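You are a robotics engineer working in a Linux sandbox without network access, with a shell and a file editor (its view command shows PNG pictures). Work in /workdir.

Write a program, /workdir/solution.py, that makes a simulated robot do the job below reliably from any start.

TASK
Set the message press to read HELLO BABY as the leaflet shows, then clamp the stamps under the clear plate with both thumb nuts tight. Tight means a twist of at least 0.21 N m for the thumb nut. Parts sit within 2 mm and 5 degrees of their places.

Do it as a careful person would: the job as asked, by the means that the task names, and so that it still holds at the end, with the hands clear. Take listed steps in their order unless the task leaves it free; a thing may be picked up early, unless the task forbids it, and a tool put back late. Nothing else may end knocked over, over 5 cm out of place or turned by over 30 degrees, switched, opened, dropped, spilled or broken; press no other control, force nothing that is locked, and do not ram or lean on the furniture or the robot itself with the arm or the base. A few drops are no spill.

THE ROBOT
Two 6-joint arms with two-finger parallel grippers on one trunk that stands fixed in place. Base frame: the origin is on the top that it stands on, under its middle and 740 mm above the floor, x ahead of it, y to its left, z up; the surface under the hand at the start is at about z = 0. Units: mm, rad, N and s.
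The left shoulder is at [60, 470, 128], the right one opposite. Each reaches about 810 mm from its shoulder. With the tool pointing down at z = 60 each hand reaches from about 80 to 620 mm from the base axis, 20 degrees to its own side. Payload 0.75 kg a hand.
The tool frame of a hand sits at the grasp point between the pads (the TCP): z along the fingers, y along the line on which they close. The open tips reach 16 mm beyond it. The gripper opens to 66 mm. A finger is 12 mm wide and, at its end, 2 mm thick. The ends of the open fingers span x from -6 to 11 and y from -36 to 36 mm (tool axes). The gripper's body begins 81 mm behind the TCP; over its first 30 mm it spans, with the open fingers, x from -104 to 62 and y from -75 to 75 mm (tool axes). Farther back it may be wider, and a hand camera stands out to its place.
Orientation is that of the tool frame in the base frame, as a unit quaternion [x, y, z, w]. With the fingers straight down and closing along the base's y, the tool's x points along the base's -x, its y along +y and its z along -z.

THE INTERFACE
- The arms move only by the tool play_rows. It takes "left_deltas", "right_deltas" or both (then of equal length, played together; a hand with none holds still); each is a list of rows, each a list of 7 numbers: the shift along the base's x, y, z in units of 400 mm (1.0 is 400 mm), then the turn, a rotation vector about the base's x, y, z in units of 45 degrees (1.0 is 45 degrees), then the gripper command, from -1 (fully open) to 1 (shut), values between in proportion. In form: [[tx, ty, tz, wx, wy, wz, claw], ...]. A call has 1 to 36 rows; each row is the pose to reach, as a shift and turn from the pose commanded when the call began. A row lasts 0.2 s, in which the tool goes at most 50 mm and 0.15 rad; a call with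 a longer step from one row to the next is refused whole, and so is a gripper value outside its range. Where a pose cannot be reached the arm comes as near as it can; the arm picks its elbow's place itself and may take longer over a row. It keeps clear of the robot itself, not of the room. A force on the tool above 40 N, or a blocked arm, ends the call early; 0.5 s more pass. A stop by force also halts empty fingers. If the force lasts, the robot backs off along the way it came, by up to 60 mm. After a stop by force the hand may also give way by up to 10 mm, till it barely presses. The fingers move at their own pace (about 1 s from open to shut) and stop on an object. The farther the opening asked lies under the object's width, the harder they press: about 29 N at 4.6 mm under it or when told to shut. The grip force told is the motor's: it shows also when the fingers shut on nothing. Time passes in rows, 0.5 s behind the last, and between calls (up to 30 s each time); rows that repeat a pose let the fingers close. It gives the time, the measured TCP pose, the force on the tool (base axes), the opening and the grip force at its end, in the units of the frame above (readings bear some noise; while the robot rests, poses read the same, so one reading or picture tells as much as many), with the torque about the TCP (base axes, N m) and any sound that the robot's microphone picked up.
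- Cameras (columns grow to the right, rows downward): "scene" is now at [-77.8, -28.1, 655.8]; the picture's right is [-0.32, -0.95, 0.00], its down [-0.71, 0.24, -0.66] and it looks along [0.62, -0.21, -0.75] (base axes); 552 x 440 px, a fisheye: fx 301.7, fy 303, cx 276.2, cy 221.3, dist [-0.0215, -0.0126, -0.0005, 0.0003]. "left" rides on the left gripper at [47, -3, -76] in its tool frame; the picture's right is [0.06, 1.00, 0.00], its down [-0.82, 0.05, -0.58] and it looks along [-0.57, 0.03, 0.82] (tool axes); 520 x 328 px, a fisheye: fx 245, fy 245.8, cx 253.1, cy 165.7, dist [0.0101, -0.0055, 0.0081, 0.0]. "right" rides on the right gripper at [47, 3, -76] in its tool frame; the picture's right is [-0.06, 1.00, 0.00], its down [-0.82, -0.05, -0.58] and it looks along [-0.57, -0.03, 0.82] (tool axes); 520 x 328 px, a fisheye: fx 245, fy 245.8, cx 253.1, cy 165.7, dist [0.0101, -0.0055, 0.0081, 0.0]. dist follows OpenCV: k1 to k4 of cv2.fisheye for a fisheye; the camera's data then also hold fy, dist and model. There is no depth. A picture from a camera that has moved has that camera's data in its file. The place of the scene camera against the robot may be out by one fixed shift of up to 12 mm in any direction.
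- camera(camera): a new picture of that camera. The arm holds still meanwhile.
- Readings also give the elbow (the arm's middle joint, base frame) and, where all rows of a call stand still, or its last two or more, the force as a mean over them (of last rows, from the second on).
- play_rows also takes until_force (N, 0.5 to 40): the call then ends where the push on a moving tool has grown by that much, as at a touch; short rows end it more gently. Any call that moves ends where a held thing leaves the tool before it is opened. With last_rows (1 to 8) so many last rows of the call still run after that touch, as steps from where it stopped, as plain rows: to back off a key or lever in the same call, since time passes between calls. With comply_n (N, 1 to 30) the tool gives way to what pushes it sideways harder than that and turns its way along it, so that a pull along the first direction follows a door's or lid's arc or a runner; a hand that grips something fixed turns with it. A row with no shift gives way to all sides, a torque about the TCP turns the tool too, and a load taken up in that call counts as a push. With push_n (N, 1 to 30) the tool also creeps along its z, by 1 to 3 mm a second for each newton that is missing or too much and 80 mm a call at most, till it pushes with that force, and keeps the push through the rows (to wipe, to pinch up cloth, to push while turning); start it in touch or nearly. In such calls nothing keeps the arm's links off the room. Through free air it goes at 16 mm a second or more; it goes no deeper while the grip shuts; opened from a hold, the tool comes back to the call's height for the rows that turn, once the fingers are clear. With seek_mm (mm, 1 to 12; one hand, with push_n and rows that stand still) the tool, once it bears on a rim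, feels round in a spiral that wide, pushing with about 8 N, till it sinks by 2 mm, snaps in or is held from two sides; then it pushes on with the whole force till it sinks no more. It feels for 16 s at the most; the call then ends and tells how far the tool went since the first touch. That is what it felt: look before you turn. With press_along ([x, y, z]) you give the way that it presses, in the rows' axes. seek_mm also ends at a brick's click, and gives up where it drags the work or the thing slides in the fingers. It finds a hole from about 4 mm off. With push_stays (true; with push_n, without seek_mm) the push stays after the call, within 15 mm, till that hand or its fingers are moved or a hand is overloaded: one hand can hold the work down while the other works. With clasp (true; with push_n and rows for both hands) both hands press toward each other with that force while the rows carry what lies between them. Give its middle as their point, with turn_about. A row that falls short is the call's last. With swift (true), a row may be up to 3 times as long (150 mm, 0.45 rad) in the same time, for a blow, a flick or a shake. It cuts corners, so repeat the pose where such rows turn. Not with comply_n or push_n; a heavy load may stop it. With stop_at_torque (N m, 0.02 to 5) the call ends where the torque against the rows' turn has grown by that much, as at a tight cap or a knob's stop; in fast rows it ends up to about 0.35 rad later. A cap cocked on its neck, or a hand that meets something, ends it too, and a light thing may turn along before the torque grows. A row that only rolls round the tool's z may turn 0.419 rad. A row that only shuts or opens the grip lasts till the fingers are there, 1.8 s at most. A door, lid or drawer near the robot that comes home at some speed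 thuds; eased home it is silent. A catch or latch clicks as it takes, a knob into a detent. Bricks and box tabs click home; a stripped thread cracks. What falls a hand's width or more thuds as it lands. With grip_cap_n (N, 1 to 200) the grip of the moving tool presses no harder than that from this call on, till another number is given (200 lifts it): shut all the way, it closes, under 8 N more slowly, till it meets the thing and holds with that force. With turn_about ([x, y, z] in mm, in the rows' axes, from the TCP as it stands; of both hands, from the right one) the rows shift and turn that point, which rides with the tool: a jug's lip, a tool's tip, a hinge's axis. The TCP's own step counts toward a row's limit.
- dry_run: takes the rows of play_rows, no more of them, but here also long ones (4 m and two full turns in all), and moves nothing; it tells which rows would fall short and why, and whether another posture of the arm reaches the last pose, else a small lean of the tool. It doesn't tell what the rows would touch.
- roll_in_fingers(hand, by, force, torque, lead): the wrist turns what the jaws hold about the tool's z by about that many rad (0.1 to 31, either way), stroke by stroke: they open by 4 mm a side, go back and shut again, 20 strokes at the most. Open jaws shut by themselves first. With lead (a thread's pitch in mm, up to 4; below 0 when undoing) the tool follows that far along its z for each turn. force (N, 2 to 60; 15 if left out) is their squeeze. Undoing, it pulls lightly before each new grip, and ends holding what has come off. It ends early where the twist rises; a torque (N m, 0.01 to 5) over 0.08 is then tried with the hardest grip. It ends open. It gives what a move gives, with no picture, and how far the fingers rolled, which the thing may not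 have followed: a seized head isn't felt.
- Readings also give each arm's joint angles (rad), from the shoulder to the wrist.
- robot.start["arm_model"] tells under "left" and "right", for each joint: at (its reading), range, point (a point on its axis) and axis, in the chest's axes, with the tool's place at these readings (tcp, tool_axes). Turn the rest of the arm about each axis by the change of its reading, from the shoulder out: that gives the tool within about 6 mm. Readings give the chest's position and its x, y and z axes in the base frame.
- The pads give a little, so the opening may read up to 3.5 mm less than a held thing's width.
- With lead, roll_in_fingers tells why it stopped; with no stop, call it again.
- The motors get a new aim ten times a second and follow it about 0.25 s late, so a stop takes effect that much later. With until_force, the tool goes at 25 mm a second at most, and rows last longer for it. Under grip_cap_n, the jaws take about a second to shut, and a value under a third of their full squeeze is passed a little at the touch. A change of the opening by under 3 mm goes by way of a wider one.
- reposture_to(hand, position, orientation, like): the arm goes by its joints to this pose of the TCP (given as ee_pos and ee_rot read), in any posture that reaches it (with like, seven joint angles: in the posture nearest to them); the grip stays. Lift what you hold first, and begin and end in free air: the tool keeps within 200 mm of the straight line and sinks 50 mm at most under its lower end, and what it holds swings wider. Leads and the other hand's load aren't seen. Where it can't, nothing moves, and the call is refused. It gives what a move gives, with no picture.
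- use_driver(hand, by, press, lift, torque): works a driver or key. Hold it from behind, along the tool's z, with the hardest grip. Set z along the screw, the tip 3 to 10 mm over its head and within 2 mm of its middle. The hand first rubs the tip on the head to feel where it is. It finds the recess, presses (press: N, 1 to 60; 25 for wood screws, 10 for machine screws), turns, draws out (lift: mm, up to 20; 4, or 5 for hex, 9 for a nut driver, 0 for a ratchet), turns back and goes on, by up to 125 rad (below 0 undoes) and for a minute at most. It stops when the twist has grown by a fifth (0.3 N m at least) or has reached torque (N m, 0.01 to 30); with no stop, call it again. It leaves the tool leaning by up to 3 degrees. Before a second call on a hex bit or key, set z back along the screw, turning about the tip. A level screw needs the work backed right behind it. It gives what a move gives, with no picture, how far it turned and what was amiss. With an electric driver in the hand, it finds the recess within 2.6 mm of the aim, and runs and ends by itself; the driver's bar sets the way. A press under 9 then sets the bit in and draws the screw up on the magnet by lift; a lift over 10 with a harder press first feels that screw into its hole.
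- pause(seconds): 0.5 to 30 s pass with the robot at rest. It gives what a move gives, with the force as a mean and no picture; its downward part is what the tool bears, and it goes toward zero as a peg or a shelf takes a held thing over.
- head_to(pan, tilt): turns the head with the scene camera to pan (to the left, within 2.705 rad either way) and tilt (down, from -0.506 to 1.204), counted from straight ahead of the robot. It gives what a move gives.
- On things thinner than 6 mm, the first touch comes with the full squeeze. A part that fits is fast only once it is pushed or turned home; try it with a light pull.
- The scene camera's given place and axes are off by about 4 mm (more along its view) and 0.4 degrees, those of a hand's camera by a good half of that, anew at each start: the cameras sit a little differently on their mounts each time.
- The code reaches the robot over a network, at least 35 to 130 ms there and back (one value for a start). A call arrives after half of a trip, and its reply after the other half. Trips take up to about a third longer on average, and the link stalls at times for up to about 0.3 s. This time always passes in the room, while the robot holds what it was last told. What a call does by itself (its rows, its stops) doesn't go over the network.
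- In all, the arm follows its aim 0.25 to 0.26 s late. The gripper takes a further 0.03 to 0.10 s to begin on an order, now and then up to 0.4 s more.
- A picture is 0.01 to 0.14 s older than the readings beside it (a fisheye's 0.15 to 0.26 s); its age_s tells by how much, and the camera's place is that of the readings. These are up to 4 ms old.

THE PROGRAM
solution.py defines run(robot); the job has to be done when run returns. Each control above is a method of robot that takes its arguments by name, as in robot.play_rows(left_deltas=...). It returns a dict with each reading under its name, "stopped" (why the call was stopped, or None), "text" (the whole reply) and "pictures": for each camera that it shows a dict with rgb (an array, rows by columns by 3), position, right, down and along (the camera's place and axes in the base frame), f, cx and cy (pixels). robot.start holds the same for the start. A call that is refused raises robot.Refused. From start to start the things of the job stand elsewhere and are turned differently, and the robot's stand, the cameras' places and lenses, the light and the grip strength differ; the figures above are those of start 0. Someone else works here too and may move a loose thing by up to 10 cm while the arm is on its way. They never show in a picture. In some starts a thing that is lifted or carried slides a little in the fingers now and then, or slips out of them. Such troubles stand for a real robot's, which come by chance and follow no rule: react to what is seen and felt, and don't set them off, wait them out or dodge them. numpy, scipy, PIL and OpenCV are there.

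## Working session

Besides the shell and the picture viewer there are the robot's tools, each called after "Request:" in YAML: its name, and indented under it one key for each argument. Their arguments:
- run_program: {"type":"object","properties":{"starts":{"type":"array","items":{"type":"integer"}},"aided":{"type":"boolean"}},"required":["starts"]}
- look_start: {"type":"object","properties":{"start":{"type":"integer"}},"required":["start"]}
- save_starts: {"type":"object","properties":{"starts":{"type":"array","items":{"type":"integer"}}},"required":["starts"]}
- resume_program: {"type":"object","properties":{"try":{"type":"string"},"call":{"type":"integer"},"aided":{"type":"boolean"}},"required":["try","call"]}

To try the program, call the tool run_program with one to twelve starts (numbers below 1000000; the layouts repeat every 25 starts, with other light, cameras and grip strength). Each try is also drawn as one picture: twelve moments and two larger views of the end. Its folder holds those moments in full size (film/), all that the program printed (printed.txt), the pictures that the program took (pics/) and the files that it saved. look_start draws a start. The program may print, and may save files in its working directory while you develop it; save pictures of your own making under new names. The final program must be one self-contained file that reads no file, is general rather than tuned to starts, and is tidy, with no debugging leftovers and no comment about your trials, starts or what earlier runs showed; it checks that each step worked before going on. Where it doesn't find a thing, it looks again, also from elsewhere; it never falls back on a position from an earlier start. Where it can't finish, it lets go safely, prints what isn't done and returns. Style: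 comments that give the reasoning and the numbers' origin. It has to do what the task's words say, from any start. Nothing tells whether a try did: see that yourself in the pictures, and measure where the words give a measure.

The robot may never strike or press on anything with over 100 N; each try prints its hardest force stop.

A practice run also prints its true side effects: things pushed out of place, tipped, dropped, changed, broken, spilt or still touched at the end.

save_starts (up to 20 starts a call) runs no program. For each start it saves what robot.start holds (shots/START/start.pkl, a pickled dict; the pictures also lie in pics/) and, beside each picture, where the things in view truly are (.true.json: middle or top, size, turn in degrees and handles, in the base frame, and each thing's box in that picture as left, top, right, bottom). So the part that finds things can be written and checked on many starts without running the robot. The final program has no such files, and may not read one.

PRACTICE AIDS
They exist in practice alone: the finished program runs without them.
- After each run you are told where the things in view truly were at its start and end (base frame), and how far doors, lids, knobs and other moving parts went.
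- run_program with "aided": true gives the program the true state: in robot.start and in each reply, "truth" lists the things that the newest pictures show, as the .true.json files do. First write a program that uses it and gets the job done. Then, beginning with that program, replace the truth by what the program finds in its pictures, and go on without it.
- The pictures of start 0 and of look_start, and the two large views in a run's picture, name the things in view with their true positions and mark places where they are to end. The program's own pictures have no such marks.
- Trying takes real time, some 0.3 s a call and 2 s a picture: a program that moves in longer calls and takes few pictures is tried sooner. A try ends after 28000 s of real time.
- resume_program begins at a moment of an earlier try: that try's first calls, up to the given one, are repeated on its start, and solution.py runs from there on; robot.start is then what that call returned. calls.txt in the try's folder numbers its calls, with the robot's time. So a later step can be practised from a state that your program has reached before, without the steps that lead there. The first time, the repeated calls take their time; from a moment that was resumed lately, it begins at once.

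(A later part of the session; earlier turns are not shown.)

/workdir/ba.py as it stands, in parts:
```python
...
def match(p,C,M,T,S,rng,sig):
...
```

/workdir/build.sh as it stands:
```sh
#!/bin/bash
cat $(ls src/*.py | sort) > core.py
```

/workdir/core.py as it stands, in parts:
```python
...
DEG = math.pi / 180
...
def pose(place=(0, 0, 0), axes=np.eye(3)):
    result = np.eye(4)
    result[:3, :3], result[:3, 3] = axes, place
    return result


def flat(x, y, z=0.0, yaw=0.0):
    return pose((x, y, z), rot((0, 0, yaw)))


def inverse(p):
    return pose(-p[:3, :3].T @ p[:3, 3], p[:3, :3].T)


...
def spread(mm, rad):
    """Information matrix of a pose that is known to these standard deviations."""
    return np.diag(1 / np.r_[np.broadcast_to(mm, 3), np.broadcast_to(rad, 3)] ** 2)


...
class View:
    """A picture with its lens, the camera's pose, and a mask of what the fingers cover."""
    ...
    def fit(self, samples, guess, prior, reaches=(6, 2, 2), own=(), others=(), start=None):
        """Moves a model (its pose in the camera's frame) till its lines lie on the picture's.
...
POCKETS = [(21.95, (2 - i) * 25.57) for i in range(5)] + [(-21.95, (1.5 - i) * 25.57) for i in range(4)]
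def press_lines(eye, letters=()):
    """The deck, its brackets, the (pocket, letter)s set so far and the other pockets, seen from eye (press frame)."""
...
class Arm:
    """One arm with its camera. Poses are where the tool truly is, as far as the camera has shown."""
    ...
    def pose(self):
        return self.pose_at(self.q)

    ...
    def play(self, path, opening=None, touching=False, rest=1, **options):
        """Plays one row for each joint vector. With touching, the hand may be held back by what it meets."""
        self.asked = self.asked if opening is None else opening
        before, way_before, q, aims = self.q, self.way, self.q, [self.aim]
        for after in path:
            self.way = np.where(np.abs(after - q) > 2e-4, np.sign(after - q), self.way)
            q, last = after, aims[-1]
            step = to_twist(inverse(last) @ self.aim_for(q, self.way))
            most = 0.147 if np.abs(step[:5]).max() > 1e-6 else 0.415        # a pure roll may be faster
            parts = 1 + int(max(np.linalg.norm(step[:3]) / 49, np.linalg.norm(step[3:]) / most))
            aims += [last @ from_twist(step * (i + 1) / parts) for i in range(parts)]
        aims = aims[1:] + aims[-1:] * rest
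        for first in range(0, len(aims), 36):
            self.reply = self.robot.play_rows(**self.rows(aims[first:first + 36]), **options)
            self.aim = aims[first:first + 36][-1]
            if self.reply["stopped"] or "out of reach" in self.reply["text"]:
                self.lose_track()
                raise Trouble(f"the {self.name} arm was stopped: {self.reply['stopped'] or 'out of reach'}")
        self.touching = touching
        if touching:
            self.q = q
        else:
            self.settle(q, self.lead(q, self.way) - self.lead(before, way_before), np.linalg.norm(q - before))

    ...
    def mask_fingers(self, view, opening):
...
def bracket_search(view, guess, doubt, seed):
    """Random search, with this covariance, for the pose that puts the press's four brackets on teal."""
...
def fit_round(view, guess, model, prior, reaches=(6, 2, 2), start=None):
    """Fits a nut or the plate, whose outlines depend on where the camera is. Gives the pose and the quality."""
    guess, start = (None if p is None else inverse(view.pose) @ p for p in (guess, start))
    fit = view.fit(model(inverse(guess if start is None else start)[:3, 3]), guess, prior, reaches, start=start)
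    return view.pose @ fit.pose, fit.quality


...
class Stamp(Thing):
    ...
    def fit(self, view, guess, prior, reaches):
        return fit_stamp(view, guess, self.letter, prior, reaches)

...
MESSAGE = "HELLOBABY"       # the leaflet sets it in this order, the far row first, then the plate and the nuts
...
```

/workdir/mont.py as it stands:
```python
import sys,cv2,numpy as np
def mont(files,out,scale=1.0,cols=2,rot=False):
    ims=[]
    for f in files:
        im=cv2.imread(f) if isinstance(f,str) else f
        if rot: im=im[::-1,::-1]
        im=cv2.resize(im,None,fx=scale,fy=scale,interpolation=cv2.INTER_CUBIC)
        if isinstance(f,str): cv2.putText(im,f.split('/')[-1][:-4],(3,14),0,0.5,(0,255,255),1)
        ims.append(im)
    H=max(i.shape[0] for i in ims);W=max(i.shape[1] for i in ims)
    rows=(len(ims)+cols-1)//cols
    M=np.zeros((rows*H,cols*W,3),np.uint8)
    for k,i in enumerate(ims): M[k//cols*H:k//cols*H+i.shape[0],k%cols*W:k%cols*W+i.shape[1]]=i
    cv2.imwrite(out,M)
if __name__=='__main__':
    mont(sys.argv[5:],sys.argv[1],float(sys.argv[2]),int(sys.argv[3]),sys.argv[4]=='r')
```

View /workdir/v/b.png

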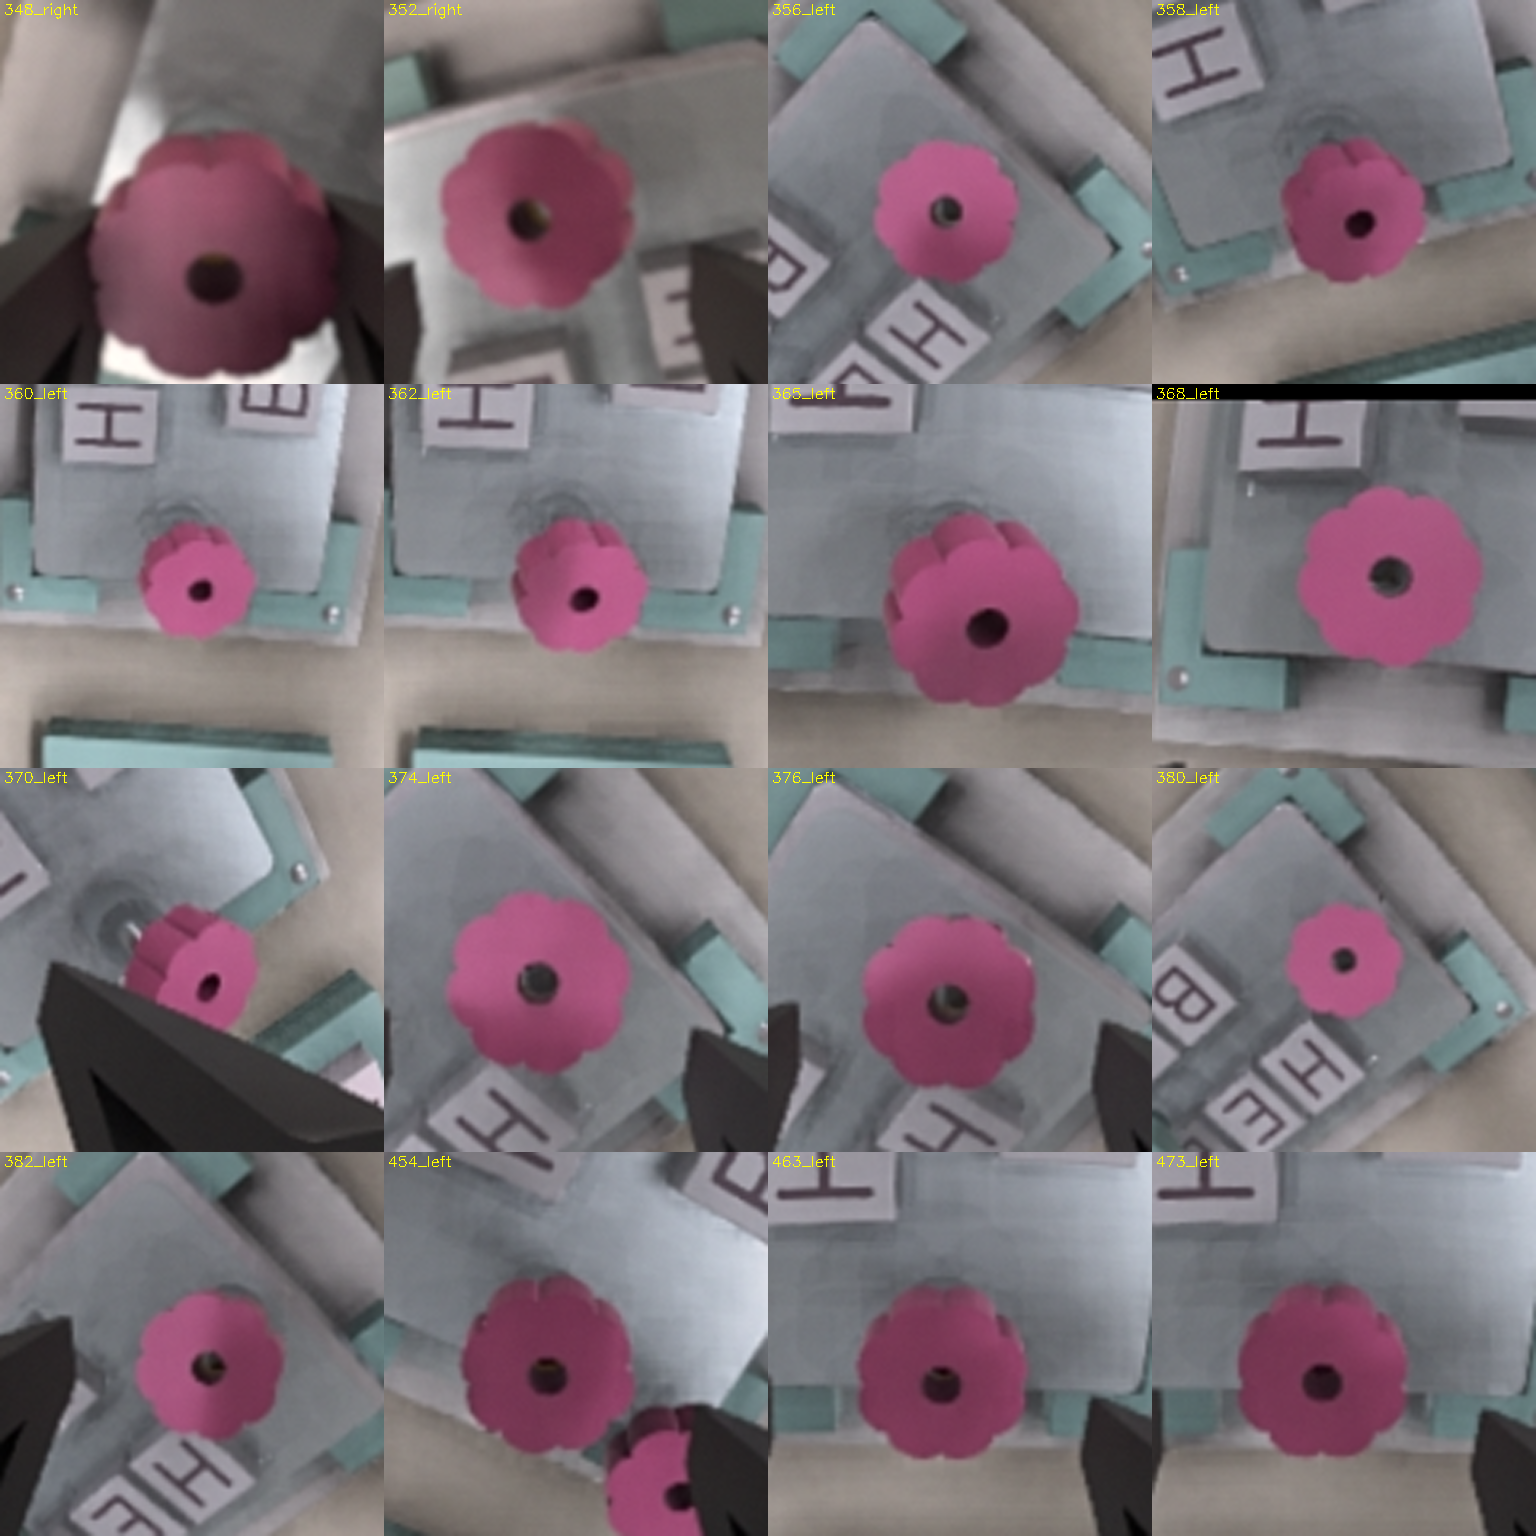

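View /workdir/v/a.png

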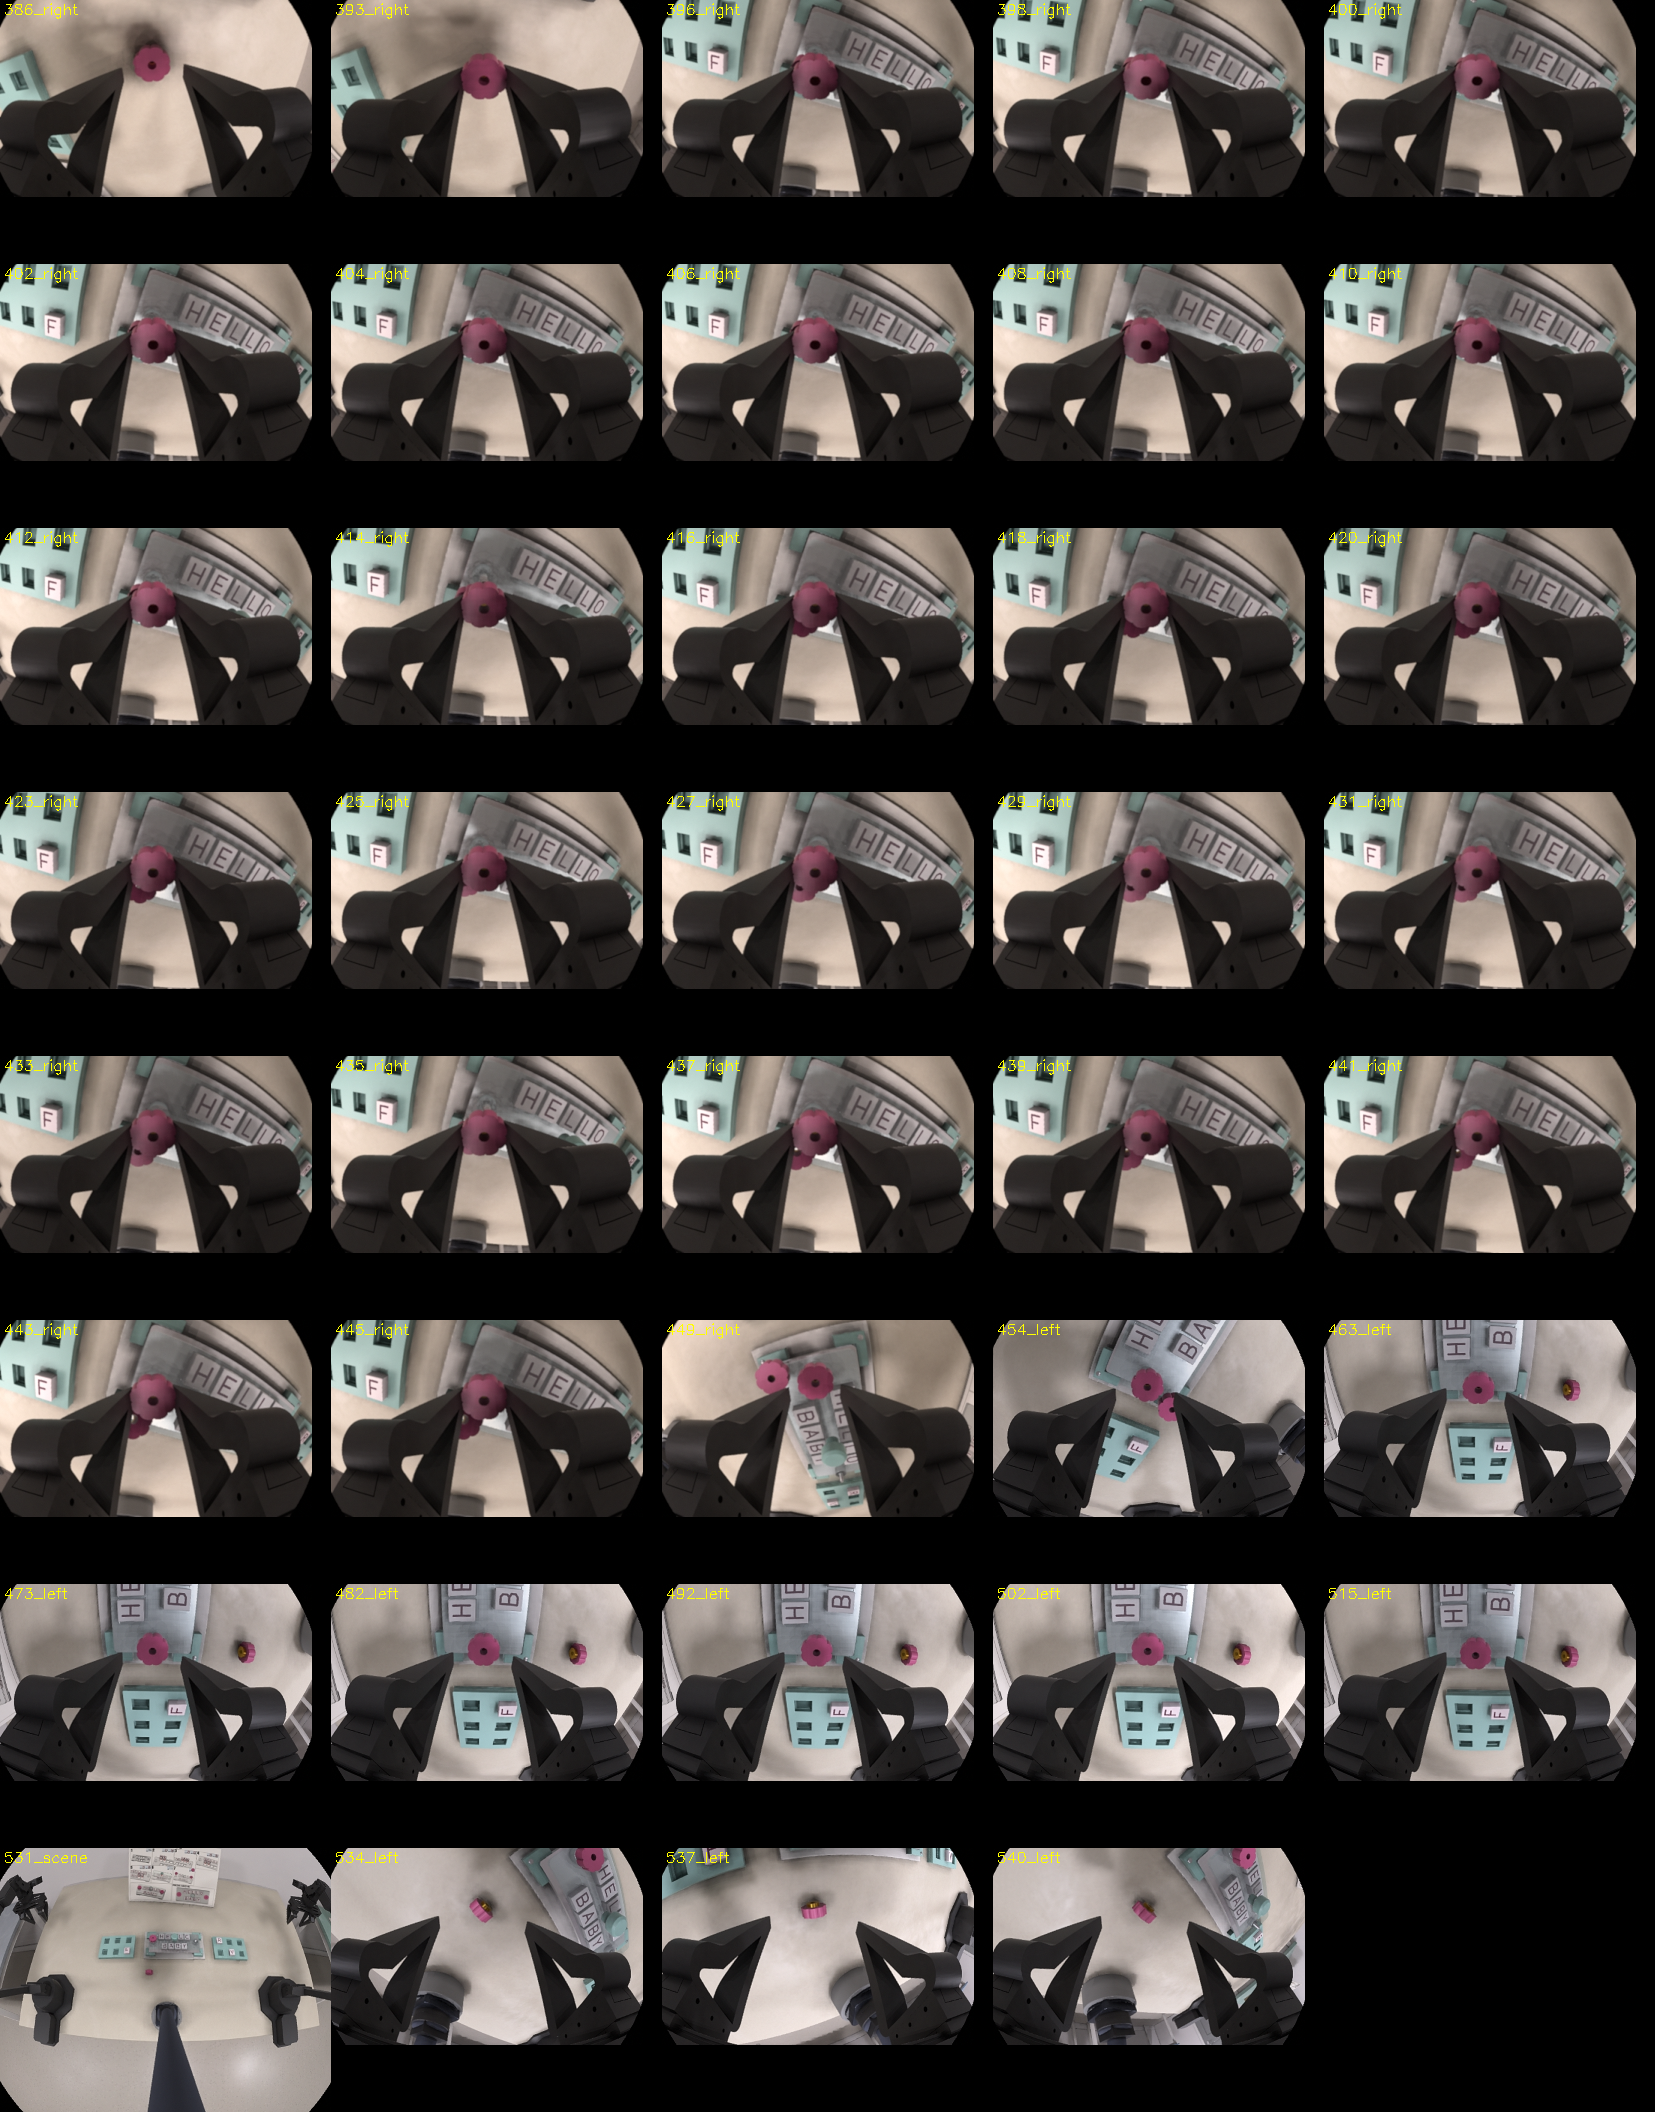

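```bash
cd /workdir; ./build.sh; cat > an64.py <<'E'
from vw import *
import json
P='runs/031_start148/pics/'
press=flat(295,-30,0,0)
letters=list(zip(POCKETS,MESSAGE))
def load(n,opening):
    d=json.load(open(P+n+'.json'));d['rgb']=cv2.imread(P+n+'.png')[...,::-1];v=View(d)
    s=1 if 'left' in n else -1
    r=np.array([0.06*s,1,0]);dn=np.array([-0.82,0.05*s,-0.58]);al=np.array([-0.57,0.03*s,0.82])
    u,_,vt=np.linalg.svd(np.array([r,dn,al]).T)
    class A: pass
    a=A();a.mount=pose((47,-3*s,-76),u@vt);Arm.mask_fingers(a,v,opening)
    return v,a.mount
def find_press(v):
    guess=inverse(v.pose)@press;best=None
    doubt=np.linalg.inv(spread(9,0.05))
    for seed in range(6):
        st=bracket_search(v,guess,doubt,seed)
        f=v.fit(press_lines(inverse(st)[:3,3],letters),guess,np.linalg.inv(4*doubt),(8,4,2,2),start=st)
        if best is None or f.quality>best.quality: best=f
    return best
if __name__=='__main__':
  ims=[]
  for n,o in [('344_right',26),('346_right',26),('348_right',26),('352_right',35),('356_left',66),('358_left',66),('360_left',66),('362_left',66),('365_left',66),('368_left',66),('374_left',41),('376_left',41),('380_left',66),('382_left',66),('449_right',35),('454_left',44),('463_left',44)]:
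    v,m=load(n,o);f=find_press(v);v.pose=inverse(f.pose)
    out=[]
    for lean in (0.015,0.15):
        p,q=max((fit_round(v,flat(0,84,z,yaw*DEG),nut_lines,spread(3,(lean,lean,0.15)),(8,4,2,2)) for yaw in (0,15,30) for z in (45,50)),key=lambda x:x[1])
        out.append(f'{p[:3,3]} axis {p[:2,2]/DEG} q {q:.2f}')
    print(n,f'press q {f.quality:.2f}',' | '.join(out))
E
python an64.py
```

```text
344_right press q 0.71 [ 0.93 83.71 60.48] axis [-0.38  0.04] q 0.52 | [-2.61 81.99 55.3 ] axis [15.8   7.83] q 0.45
346_right press q 0.59 [ 0.4  83.61 45.89] axis [-0.64  0.18] q 0.82 | [ 0.61 83.52 46.06] axis [-1.34  0.73] q 0.83
348_right press q 0.59 [ 0.46 83.62 46.12] axis [-0.7   0.12] q 0.83 | [ 0.68 83.54 46.31] axis [-1.45  0.61] q 0.84
352_right press q 0.76 [-3.51 87.73 48.55] axis [-0.14  0.91] q 0.48 | [-1.75 85.12 47.27] axis [-10.85   8.99] q 0.69
356_left press q 0.82 [-5.44 88.25 50.19] axis [-0.52  0.91] q 0.63 | [-2.82 85.46 49.22] axis [-9.77 10.74] q 0.96
358_left press q 0.86 [-3.93 86.85 46.95] axis [-0.65  0.26] q 0.57 | [-2.13 84.76 49.02] axis [-11.64   9.38] q 0.82
360_left press q 0.91 [-3.8  86.27 48.81] axis [-0.43 -0.22] q 0.67 | [-1.86 85.17 48.25] axis [-12.16   9.59] q 0.97
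362_left press q 0.90 [-3.87 86.92 46.83] axis [-0.54 -0.17] q 0.59 | [-3.64 87.72 50.56] axis [  0.64 -14.68] q 0.74
365_left press q 0.81 [-3.68 86.47 48.72] axis [-0.28 -0.31] q 0.57 | [-3.53 87.13 49.99] axis [-0.21 -7.39] q 0.65
368_left press q 0.87 [-4.86 88.17 48.81] axis [-1.18  1.14] q 0.78 | [-3.55 87.73 48.74] axis [-6.82  3.2 ] q 0.94
374_left press q 0.82 [-5.28 87.85 50.15] axis [-1.12  0.82] q 0.60 | [-2.87 85.61 49.18] axis [-9.99  8.97] q 0.94
376_left press q 0.73 [-3.16 85.8  45.9 ] axis [-0.35  0.19] q 0.57 | [-2.22 85.14 48.99] axis [-10.55  11.66] q 0.93
380_left press q 0.83 [-5.05 87.91 49.19] axis [-0.77  0.77] q 0.71 | [-2.83 85.96 49.05] axis [-9.78  8.81] q 0.96
382_left press q 0.78 [-3.34 85.71 45.95] axis [-0.42  0.18] q 0.59 | [-2.36 85.11 49.62] axis [-12.45  13.3 ] q 0.93
449_right press q 0.73 [ 0.66 83.38 43.51] axis [ 0.06 -0.13] q 0.89 | [ 0.61 83.33 43.36] axis [ 0.29 -0.18] q 0.89
454_left press q 0.83 [ 0.28 83.62 44.01] axis [0.2  0.09] q 0.86 | [ 0.2  83.5  44.16] axis [0.78 0.38] q 0.87
463_left press q 0.84 [ 0.26 83.18 44.11] axis [0.17 0.05] q 0.89 | [ 0.18 83.08 44.26] axis [0.55 0.32] q 0.88
```

```bash
cd /workdir; sed -n 290,318p runs/031_start148/calls.txt | tr '\n' ';' | sed 's/play_rows/P/g; s/camera/CAM/g'; echo; cat > solution.py <<'E'
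def run(robot):
    s=robot.start
    print({k:v for k,v in s.items() if k.startswith('right_') and k!='pictures'})
    for cam in ('right','left','scene'):
        r=robot.camera(camera=cam)
        for t in r.get('truth',[]):
            if 'nut' in t['name']: print(cam,t)
E
```

```text
290 412.4 s P;291 414.0 s P;292 414.1 s CAM;293 421.8 s P;294 425.4 s P;295 427.2 s P;296 427.3 s CAM;297 428.8 s P;298 430.2 s P;299 431.2 s P;300 432.7 s P;301 434.3 s P;302 434.5 s CAM;303 442.5 s P;304 443.9 s P;305 444.0 s CAM;306 445.6 s P;307 445.7 s CAM;308 446.8 s P;309 446.9 s CAM;310 452.4 s P;311 454.4 s P;312 456.1 s P;313 456.1 s CAM;314 461.2 s P;315 464.8 s P;316 464.9 s CAM;317 470.1 s P;318 470.2 s CAM;
```

Request:
resume_program:
  try: "031_start148"
  call: 309
  aided: true

```text
start 148: the program ran to its end; ended at 447 s after 3 calls; force stops 0; side effects: mp nut is still touched; picture: runs/032_start148/film.png
truly, at the start (base frame, mm): letter b stamp middle [328.0, 334.0, 11.0], turned 16.0 degrees; letter o stamp middle [94.0, 48.0, 11.0], turned -133.0 degrees; letter y stamp middle [431.0, 320.0, 11.0], turned 143.0 degrees; letter l stamp middle [119.0, 215.0, 11.0], turned 10.0 degrees; letter a stamp middle [455.0, -60.0, 11.0], turned 46.0 degrees; letter e stamp middle [414.0, -281.0, 11.0], turned -173.0 degrees; letter l stamp middle [168.0, -16.0, 11.0], turned -45.0 degrees; letter h stamp middle [55.0, -196.0, 11.0], turned 94.0 degrees; letter b stamp middle [399.0, -216.0, 11.0], turned -119.0 degrees; clamp plate middle [436.0, 117.0, 18.0], turned -69.0 degrees; thumb nut middle [112.0, -310.0, 8.0], turned -67.0 degrees; thumb nut middle [469.0, -122.0, 8.0], turned -124.0 degrees; press frame middle [295.0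, -30.0, 28.0], turned -90.0 degrees; letter f stamp middle [258.0, 157.0, 15.0], turned -90.0 degrees; letter r stamp middle [312.0, -217.0, 15.0], turned -90.0 degrees; letter v stamp middle [258.0, -265.0, 15.0], turned -90.0 degrees
truly, at the end (base frame, mm): letter b stamp middle [272.0, -43.0, 22.0], turned -90.0 degrees; letter o stamp middle [316.0, -81.0, 22.0], turned -90.0 degrees; letter y stamp middle [273.0, -69.0, 22.0], turned -90.0 degrees; letter l stamp middle [316.0, -56.0, 22.0], turned -90.0 degrees; letter a stamp middle [272.0, -17.0, 22.0], turned -90.0 degrees; letter e stamp middle [316.0, -5.0, 22.0], turned -90.0 degrees; letter l stamp middle [316.0, -30.0, 22.0], turned -90.0 degrees; letter h stamp middle [316.0, 21.0, 22.0], turned 90.0 degrees; letter b stamp middle [272.0, 8.0, 22.0], turned -90.0 degrees; clamp plate middle [294.0, -31.0, 51.0], turned 90.0 degrees; thumb nut middle [112.0, -310.0, 8.0], turned -67.0 degrees; thumb nut middle [294.0, 53.0, 54.0], turned 90.0 degrees; press frame middle [294.0, -30.0, 28.0], turned -90.0 degrees; letter f stamp middle [258.0, 157.0, 15.0], turned -90.0 degrees; letter r stamp middle [312.0, -217.0, 15.0], turned -90.0 degrees; letter v stamp middle [258.0, -265.0, 15.0], turned -90.0 degrees
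{'right_ee_pos': [293.2, 51.7, 67.2], 'right_ee_rot': [0.979, 0.205, 0.003, 0.004], 'right_ft_force': [3.9, 10.8, -0.6], 'right_moment': [-0.06, 0.01, 0.09], 'right_grip_width': 25.2, 'right_finger_force': 33.2, 'right_joint angles': [1.154, 0.901, 0.0, 0.675, -0.01, 1.569, -2.403], 'right_elbow': [172.3, -219.4, 268.7]}
right {'name': 'thumb nut', 'centre': [112.0, -310.0, 8.0], 'size': [28.0, 28.0, 15.0], 'yaw': -67.0, 'tilt': 0, 'foot_top_z': [0.0, 15.0]}
right {'name': 'thumb nut', 'centre': [294.0, 53.0, 54.0], 'size': [28.0, 28.0, 15.0], 'yaw': 90.0, 'tilt': 0, 'foot_top_z': [46.0, 62.0]}
left {'name': 'thumb nut', 'centre': [112.0, -310.0, 8.0], 'size': [28.0, 28.0, 15.0], 'yaw': -67.0, 'tilt': 0, 'foot_top_z': [0.0, 15.0]}
left {'name': 'thumb nut', 'centre': [294.0, 53.0, 54.0], 'size': [28.0, 28.0, 15.0], 'yaw': 90.0, 'tilt': 0, 'foot_top_z': [47.0, 62.0]}
scene {'name': 'thumb nut', 'centre': [112.0, -310.0, 8.0], 'size': [28.0, 28.0, 15.0], 'yaw': -67.0, 'tilt': 0, 'foot_top_z': [0.0, 15.0]}
scene {'name': 'thumb nut', 'centre': [294.0, 53.0, 54.0], 'size': [28.0, 28.0, 15.0], 'yaw': 90.0, 'tilt': 0, 'foot_top_z': [47.0, 62.0]}
```

Request:
resume_program:
  try: "031_start148"
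  call: 310
  aided: true

```text
start 148: the program ran to its end; ended at 453 s after 3 calls; force stops 0; side effects: mp nut is still touched; picture: runs/033_start148/film.png
truly, at the start (base frame, mm): letter b stamp middle [328.0, 334.0, 11.0], turned 16.0 degrees; letter o stamp middle [94.0, 48.0, 11.0], turned -133.0 degrees; letter y stamp middle [431.0, 320.0, 11.0], turned 143.0 degrees; letter l stamp middle [119.0, 215.0, 11.0], turned 10.0 degrees; letter a stamp middle [455.0, -60.0, 11.0], turned 46.0 degrees; letter e stamp middle [414.0, -281.0, 11.0], turned -173.0 degrees; letter l stamp middle [168.0, -16.0, 11.0], turned -45.0 degrees; letter h stamp middle [55.0, -196.0, 11.0], turned 94.0 degrees; letter b stamp middle [399.0, -216.0, 11.0], turned -119.0 degrees; clamp plate middle [436.0, 117.0, 18.0], turned -69.0 degrees; thumb nut middle [112.0, -310.0, 8.0], turned -67.0 degrees; thumb nut middle [469.0, -122.0, 8.0], turned -124.0 degrees; press frame middle [295.0, -30.0, 28.0], turned -90.0 degrees; letter f stamp middle [258.0, 157.0, 15.0], turned -90.0 degrees; letter r stamp middle [312.0, -217.0, 15.0], turned -90.0 degrees; letter v stamp middle [258.0, -265.0, 15.0], turned -90.0 degrees
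truly, at the end (base frame, mm): letter b stamp middle [272.0, -43.0, 22.0], turned -90.0 degrees; letter o stamp middle [316.0, -82.0, 22.0], turned -90.0 degrees; letter y stamp middle [273.0, -69.0, 22.0], turned -90.0 degrees; letter l stamp middle [316.0, -56.0, 22.0], turned -90.0 degrees; letter a stamp middle [272.0, -18.0, 22.0], turned -90.0 degrees; letter e stamp middle [316.0, -5.0, 22.0], turned -90.0 degrees; letter l stamp middle [316.0, -31.0, 22.0], turned -90.0 degrees; letter h stamp middle [316.0, 20.0, 22.0], turned 90.0 degrees; letter b stamp middle [272.0, 8.0, 22.0], turned -90.0 degrees; clamp plate middle [294.0, -31.0, 51.0], turned 90.0 degrees; thumb nut middle [112.0, -310.0, 8.0], turned -67.0 degrees; thumb nut middle [292.0, 55.0, 57.0], turned 146.0 degrees; press frame middle [294.0, -31.0, 28.0], turned -90.0 degrees; letter f stamp middle [258.0, 157.0, 15.0], turned -90.0 degrees; letter r stamp middle [312.0, -217.0, 15.0], turned -90.0 degrees; letter v stamp middle [258.0, -265.0, 15.0], turned -90.0 degrees
{'right_ee_pos': [293.7, 51.3, 69.9], 'right_ee_rot': [0.765, 0.644, 0.0, 0.002], 'right_ft_force': [3.2, 6.3, -0.8], 'right_mean force': [0.5, 2.4, -1.42], 'right_moment': [-0.05, 0.12, 0.09], 'right_grip_width': 25.2, 'right_finger_force': 33.2, 'right_joint angles': [1.152, 0.899, 0.0, 0.668, -0.003, 1.578, 2.892], 'right_elbow': [173.3, -220.4, 268.7]}
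right {'name': 'thumb nut', 'centre': [112.0, -310.0, 8.0], 'size': [28.0, 28.0, 15.0], 'yaw': -67.0, 'tilt': 0, 'foot_top_z': [0.0, 15.0]}
right {'name': 'thumb nut', 'centre': [292.0, 55.0, 57.0], 'size': [28.0, 28.0, 15.0], 'yaw': 146.0, 'tilt': 1, 'foot_top_z': [49.0, 65.0]}
left {'name': 'thumb nut', 'centre': [112.0, -310.0, 8.0], 'size': [28.0, 28.0, 15.0], 'yaw': -67.0, 'tilt': 0, 'foot_top_z': [0.0, 15.0]}
left {'name': 'thumb nut', 'centre': [292.0, 55.0, 57.0], 'size': [28.0, 28.0, 15.0], 'yaw': 146.0, 'tilt': 1, 'foot_top_z': [49.0, 65.0]}
scene {'name': 'thumb nut', 'centre': [112.0, -310.0, 8.0], 'size': [28.0, 28.0, 15.0], 'yaw': -67.0, 'tilt': 0, 'foot_top_z': [0.0, 15.0]}
scene {'name': 'thumb nut', 'centre': [292.0, 55.0, 57.0], 'size': [28.0, 28.0, 15.0], 'yaw': 146.0, 'tilt': 1, 'foot_top_z': [49.0, 65.0]}
```

Request:
resume_program:
  try: "031_start148"
  call: 311
  aided: true

```text
start 148: the program ran to its end; ended at 455 s after 3 calls; force stops 0; side effects: none; picture: runs/034_start148/film.png
truly, at the start (base frame, mm): letter b stamp middle [328.0, 334.0, 11.0], turned 16.0 degrees; letter o stamp middle [94.0, 48.0, 11.0], turned -133.0 degrees; letter y stamp middle [431.0, 320.0, 11.0], turned 143.0 degrees; letter l stamp middle [119.0, 215.0, 11.0], turned 10.0 degrees; letter a stamp middle [455.0, -60.0, 11.0], turned 46.0 degrees; letter e stamp middle [414.0, -281.0, 11.0], turned -173.0 degrees; letter l stamp middle [168.0, -16.0, 11.0], turned -45.0 degrees; letter h stamp middle [55.0, -196.0, 11.0], turned 94.0 degrees; letter b stamp middle [399.0, -216.0, 11.0], turned -119.0 degrees; clamp plate middle [436.0, 117.0, 18.0], turned -69.0 degrees; thumb nut middle [112.0, -310.0, 8.0], turned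 -67.0 degrees; thumb nut middle [469.0, -122.0, 8.0], turned -124.0 degrees; press frame middle [295.0, -30.0, 28.0], turned -90.0 degrees; letter f stamp middle [258.0, 157.0, 15.0], turned -90.0 degrees; letter r stamp middle [312.0, -217.0, 15.0], turned -90.0 degrees; letter v stamp middle [258.0, -265.0, 15.0], turned -90.0 degrees
truly, at the end (base frame, mm): letter b stamp middle [272.0, -43.0, 22.0], turned -90.0 degrees; letter o stamp middle [316.0, -82.0, 22.0], turned -90.0 degrees; letter y stamp middle [273.0, -69.0, 22.0], turned -90.0 degrees; letter l stamp middle [316.0, -56.0, 22.0], turned -90.0 degrees; letter a stamp middle [272.0, -18.0, 22.0], turned -90.0 degrees; letter e stamp middle [316.0, -5.0, 22.0], turned -90.0 degrees; letter l stamp middle [316.0, -31.0, 22.0], turned -90.0 degrees; letter h stamp middle [316.0, 20.0, 22.0], turned 90.0 degrees; letter b stamp middle [272.0, 8.0, 22.0], turned -90.0 degrees; clamp plate middle [294.0, -31.0, 51.0], turned 90.0 degrees; thumb nut middle [112.0, -310.0, 8.0], turned -67.0 degrees; thumb nut middle [290.0, 56.0, 55.0], turned 148.0 degrees; press frame middle [294.0, -31.0, 28.0], turned -90.0 degrees; letter f stamp middle [258.0, 157.0, 15.0], turned -90.0 degrees; letter r stamp middle [312.0, -217.0, 15.0], turned -90.0 degrees; letter v stamp middle [258.0, -265.0, 15.0], turned -90.0 degrees
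{'right_ee_pos': [293.3, 51.4, 70.0], 'right_ee_rot': [0.765, 0.644, -0.001, 0.002], 'right_ft_force': [-1.4, -4.1, -1.1], 'right_mean force': [-2.07, -3.88, -0.77], 'right_moment': [0.05, -0.04, -0.01], 'right_grip_width': 34.2, 'right_finger_force': 0.1, 'right_joint angles': [1.15, 0.899, 0.0, 0.667, -0.002, 1.578, 2.892], 'right_elbow': [173.3, -220.4, 268.7]}
right {'name': 'thumb nut', 'centre': [112.0, -310.0, 8.0], 'size': [28.0, 28.0, 15.0], 'yaw': -67.0, 'tilt': 0, 'foot_top_z': [0.0, 15.0]}
right {'name': 'thumb nut', 'centre': [290.0, 56.0, 55.0], 'size': [28.0, 28.0, 15.0], 'yaw': 148.0, 'tilt': 17, 'foot_top_z': [44.0, 66.0]}
left {'name': 'thumb nut', 'centre': [112.0, -310.0, 8.0], 'size': [28.0, 28.0, 15.0], 'yaw': -67.0, 'tilt': 0, 'foot_top_z': [0.0, 15.0]}
left {'name': 'thumb nut', 'centre': [290.0, 56.0, 55.0], 'size': [28.0, 28.0, 15.0], 'yaw': 148.0, 'tilt': 17, 'foot_top_z': [44.0, 66.0]}
scene {'name': 'thumb nut', 'centre': [112.0, -310.0, 8.0], 'size': [28.0, 28.0, 15.0], 'yaw': -67.0, 'tilt': 0, 'foot_top_z': [0.0, 15.0]}
scene {'name': 'thumb nut', 'centre': [290.0, 56.0, 55.0], 'size': [28.0, 28.0, 15.0], 'yaw': 148.0, 'tilt': 17, 'foot_top_z': [44.0, 66.0]}
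```

```bash
cd /workdir; cp final_031.py solution.py; cat > an65.py <<'E'
import glob,re,pickle,numpy as np
np.set_printoptions(linewidth=220,suppress=True,precision=2)
for f in sorted(glob.glob('runs/02[5-9]*/notes.txt')+glob.glob('runs/030*/notes.txt')):
    d=f[:-10]
    try: L=pickle.load(open(d+'/log.pkl','rb'))
    except Exception as e: continue
    N=open(f).read().split('\n')
    for i,l in enumerate(N):
        if 'seated? nut' in l and any('insert' in x for x in N[i-4:i]):
            ins=[x for x in N[i-4:i] if 'insert' in x][-1]
            c=int(re.match(r'\[c(\d+)',ins)[1])
            side='left' if 'left_deltas' in L[c+1][1] else 'right'
            a,b=L[c-1][2],L[c+1][2]
            z=float(ins.split('insert [')[1].split()[2])
            rg=[x.split('regrip')[1].replace('[',' ').replace(']',' ').split()[2] for x in N[i:i+60] if 'regrip' in x][:3]
            print(d[5:],side,'z',z,'F %.1f -> %.1f'%(a[side+'_ft_force'][2],b[side+'_ft_force'][2]),'move',np.array(b[side+'_ee_pos'])-a[side+'_ee_pos'],'regrips',rg,'elbow',a[side+'_joint angles'][3])
E
python an65.py
```

```text
025_start112 right z 0.61 F 11.6 -> 8.9 move [-1.5 -4.8 -1. ] regrips ['44.1', '43.06', '41.9'] elbow 1.395
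025_start112 right z 0.93 F 7.9 -> 1.6 move [-0.4 -1.  -3.5] regrips ['44.8', '44.21', '43.69'] elbow 2.114
025_start113 left z 0.34 F 6.7 -> 8.9 move [-2.3  4.  -1.1] regrips ['44.91', '44.05', '43.16'] elbow 1.433
025_start113 right z 0.69 F 7.0 -> 8.0 move [-0.7 -2.6 -0.7] regrips ['44.61', '44.31', '43.64'] elbow 1.679
025_start114 right z 0.37 F 9.0 -> 2.3 move [-0.2 -2.  -1.3] regrips ['43.36', '43.39', '42.12'] elbow 1.424
025_start114 right z 1.42 F 11.3 -> 7.6 move [-1.  -2.6 -1. ] regrips ['45.03', '44.63', '43.34'] elbow 2.014
025_start115 right z 0.36 F 5.6 -> 7.0 move [-1.6 -4.  -1.4] regrips ['43.91', '42.75', '41.33'] elbow 1.412
025_start115 right z 1.0 F 9.0 -> 9.7 move [-1.6 -2.8 -1.1] regrips ['43.85', '43.92', '42.22'] elbow 2.04
025_start116 left z 0.55 F 9.2 -> 6.2 move [-0.5  1.3 -0.9] regrips ['44.94', '44.72', '43.48'] elbow 2.037
025_start116 right z 0.55 F 3.8 -> 3.7 move [-0.5 -2.2 -0.8] regrips ['44.04', '43.55', '43.28'] elbow 1.426
025_start117 left z 0.33 F 8.4 -> 5.9 move [-1.7  2.3 -0.9] regrips ['44.94', '44.46', '43.55'] elbow 1.763
025_start117 right z -0.06 F 5.8 -> 8.2 move [-1.4 -4.7 -0.7] regrips ['43.88', '43.01', '42.66'] elbow 1.578
025_start118 left z 0.17 F 8.9 -> 11.7 move [-3.   4.9 -0.7] regrips ['44.68', '44.04', '43.28'] elbow 1.749
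025_start118 right z 0.64 F 8.2 -> 9.7 move [-0.6 -3.2 -1. ] regrips ['44.43', '44.6', '43.85'] elbow 1.583
025_start119 left z 0.62 F 5.0 -> 5.4 move [-1.   1.6 -0.8] regrips ['44.71', '43.5', '43.03'] elbow 1.429
025_start119 right z 0.55 F 7.8 -> 10.2 move [-1.2 -3.5 -1.1] regrips ['44.54', '44.16', '43.91'] elbow 1.705
025_start120 left z 0.57 F 5.6 -> 4.2 move [-0.3  0.7 -0.6] regrips ['44.96', '44.74', '43.9'] elbow 1.442
025_start120 right z 0.8 F 6.7 -> 7.3 move [-0.6 -3.8 -0.6] regrips ['44.', '43.95', '43.29'] elbow 1.686
025_start121 left z 0.86 F 8.4 -> 12.8 move [-3.6  4.6 -1.1] regrips ['44.5', '44.54', '43.68'] elbow 2.103
025_start121 right z 0.3 F 5.2 -> 5.1 move [-0.4 -2.5 -1.3] regrips ['45.23', '44.27', '43.72'] elbow 1.045
025_start122 right z -0.91 F 1.2 -> 7.3 move [ 1.2  0.  -1.2] regrips ['44.87', '44.22', '43.18'] elbow 0.679
025_start122 right z 0.42 F 8.3 -> 4.6 move [-0.7 -1.2 -0.9] regrips ['43.34', '43.13', '42.54'] elbow 1.696
025_start123 right z 0.27 F -2.3 -> -2.9 move [ 0.6 -1.5  1.4] regrips ['43.96', '43.77', '42.52'] elbow 0.609
025_start123 right z 0.39 F 8.5 -> 5.6 move [-0.8 -3.3 -0.8] regrips ['44.13', '43.74', '42.53'] elbow 1.676
026_start130 left z 0.71 F 9.7 -> 7.1 move [-1.4  2.4 -1. ] regrips ['45.01', '44.66', '43.7'] elbow 1.852
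026_start130 left z 0.4 F 4.5 -> 3.0 move [-0.2  0.  -1.4] regrips ['44.65', '42.94', '42.97'] elbow 0.981
026_start131 right z 0.57 F 8.9 -> 9.0 move [-0.8 -1.8 -0.7] regrips ['44.44', '42.84', '42.08'] elbow 1.381
026_start131 right z 0.96 F 14.5 -> 13.7 move [-1.7 -3.5 -1.2] regrips ['44.01', '43.46', '42.69'] elbow 2.005
026_start132 right z 0.64 F 6.4 -> 4.4 move [-1.  -3.6 -1.3] regrips ['44.92', '43.99', '41.86'] elbow 1.393
026_start132 right z 1.17 F 4.1 -> 8.1 move [-0.3 -2.4 -1.4] regrips ['44.49', '44.45', '43.61'] elbow 2.021
026_start133 right z 0.71 F 8.1 -> 6.4 move [-1.2 -4.3 -1.2] regrips ['45.27', '43.54', '43.05'] elbow 1.237
026_start133 right z 0.82 F 10.9 -> 7.6 move [-0.6 -1.8 -0.8] regrips ['45.11', '44.68', '43.76'] elbow 1.984
026_start134 right z 0.45 F 9.9 -> 7.6 move [-1.5 -4.4 -1. ] regrips ['45.01', '44.02', '43.12'] elbow 0.935
026_start134 right z 0.5 F 9.6 -> 9.0 move [-1.4 -3.4 -1. ] regrips ['44.34', '44.59', '43.88'] elbow 1.808
026_start135 right z 0.64 F 5.9 -> 10.4 move [-1.3 -5.  -0.6] regrips ['44.39', '43.26', '42.78'] elbow 1.497
026_start135 right z 1.2 F 9.0 -> 7.3 move [-0.1 -2.8 -0.9] regrips ['44.', '43.48', '43.21'] elbow 2.159
026_start51 right z 0.46 F 8.5 -> 5.9 move [-1.3 -3.  -1.2] regrips ['44.36', '42.91', '41.63'] elbow 1.422
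026_start51 right z 0.62 F 12.9 -> 10.0 move [-2.2 -3.1 -1.2] regrips ['44.14', '43.57', '43.4'] elbow 2.039
026_start56 right z 0.22 F 4.7 -> 5.2 move [ 0.3 -1.6 -1.2] regrips ['43.79', '43.19', '41.93'] elbow 1.4
026_start56 right z 1.58 F 11.7 -> 7.3 move [-0.6 -2.5 -1.2] regrips ['44.44', '44.25', '43.65'] elbow 2.018
026_start63 left z 0.71 F 5.0 -> 7.5 move [-1.5  2.3 -0.6] regrips ['44.98', '44.33', '43.74'] elbow 1.433
026_start63 right z 0.22 F 8.8 -> 8.7 move [-1.3 -4.3 -0.7] regrips ['44.31', '44.02', '42.52'] elbow 1.674
027_start62 right z 0.32 F 7.8 -> 8.8 move [-2.1 -4.9 -0.8] regrips ['44.37', '42.95', '41.93'] elbow 1.389
027_start62 right z 0.98 F 9.2 -> 14.6 move [-3.5 -8.  -1. ] regrips ['44.54', '43.83', '43.31'] elbow 2.019
028_start136 left z 0.34 F 7.6 -> 7.3 move [-1.3  2.5 -1. ] regrips ['44.65', '44.31', '43.52'] elbow 1.852
028_start136 right z 0.94 F 4.4 -> 10.0 move [-0.2 -2.4 -0.6] regrips ['44.53', '43.35', '43.66'] elbow 1.656
028_start137 right z 0.66 F 8.3 -> 9.5 move [-1.1 -3.  -0.5] regrips ['44.37', '42.77', '41.7'] elbow 1.398
028_start137 right z 1.04 F 10.9 -> 9.6 move [-1.3 -3.4 -1.4] regrips ['44.23', '43.43', '42.42'] elbow 2.021
028_start139 right z 0.42 F 7.3 -> 7.1 move [-1.7 -4.5 -0.4] regrips ['44.59', '43.93', '43.13'] elbow 1.37
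028_start139 right z 1.21 F 10.1 -> 5.4 move [-1.3 -3.5 -1.1] regrips ['44.6', '44.37', '43.93'] elbow 2.011
028_start140 right z 0.63 F 8.1 -> 5.1 move [-1.2 -2.8 -1.4] regrips ['44.36', '42.88', '42.09'] elbow 1.407
028_start140 right z 1.67 F 8.7 -> 8.4 move [-0.8 -2.5 -1.2] regrips ['44.6', '44.', '43.13'] elbow 2.046
028_start141 left z 0.57 F 6.8 -> 6.6 move [-0.8  1.4 -1. ] regrips ['44.72', '44.03', '43.33'] elbow 2.035
028_start141 right z 0.6 F 9.4 -> 4.7 move [ 0.1  1.1 -0.9] regrips ['44.62', '44.32', '43.42'] elbow 1.443
028_start142 left z 0.43 F 5.5 -> 6.1 move [-0.7  1.5 -1. ] regrips ['44.63', '44.05', '42.97'] elbow 1.777
028_start142 right z 0.35 F 7.3 -> 8.2 move [-0.9 -4.5 -1.2] regrips ['44.27', '44.26', '43.17'] elbow 1.585
028_start143 left z 0.19 F 5.2 -> 9.3 move [-0.4  1.3 -0.8] regrips ['44.37', '43.87', '43.39'] elbow 1.747
028_start143 right z 0.52 F 11.0 -> 7.5 move [-0.4 -2.5 -0.7] regrips ['44.62', '44.62', '43.67'] elbow 1.592
028_start144 left z 0.66 F 3.2 -> 5.0 move [-1.2  2.4 -1. ] regrips ['44.8', '44.31', '43.22'] elbow 1.429
028_start144 right z 0.17 F 6.9 -> 9.8 move [-1.6 -7.7 -1.8] regrips ['44.56', '44.23', '43.81'] elbow 1.693
028_start145 left z 0.04 F 4.1 -> 9.3 move [-2.1  2.6 -1.1] regrips ['44.46', '44.06', '43.32'] elbow 1.433
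028_start145 right z 0.51 F 6.4 -> 7.7 move [-0.9 -2.9 -1.2] regrips ['44.26', '43.31', '43.17'] elbow 1.702
029_start138 left z 0.78 F 8.2 -> 5.1 move [-0.3  0.  -0.9] regrips ['44.98', '44.21', '43.45'] elbow 1.449
029_start138 right z 0.6 F 8.8 -> 11.4 move [-1.  -2.4 -0.7] regrips ['44.1', '43.76', '43.16'] elbow 1.67
030_start138 left z 0.32 F 8.8 -> 11.3 move [-2.4  4.9 -0.7] regrips ['44.62', '43.71', '43.41'] elbow 1.422
030_start138 right z 0.75 F 5.7 -> 7.9 move [-0.9 -3.8 -1.4] regrips ['44.64', '44.04', '43.36'] elbow 1.679
```

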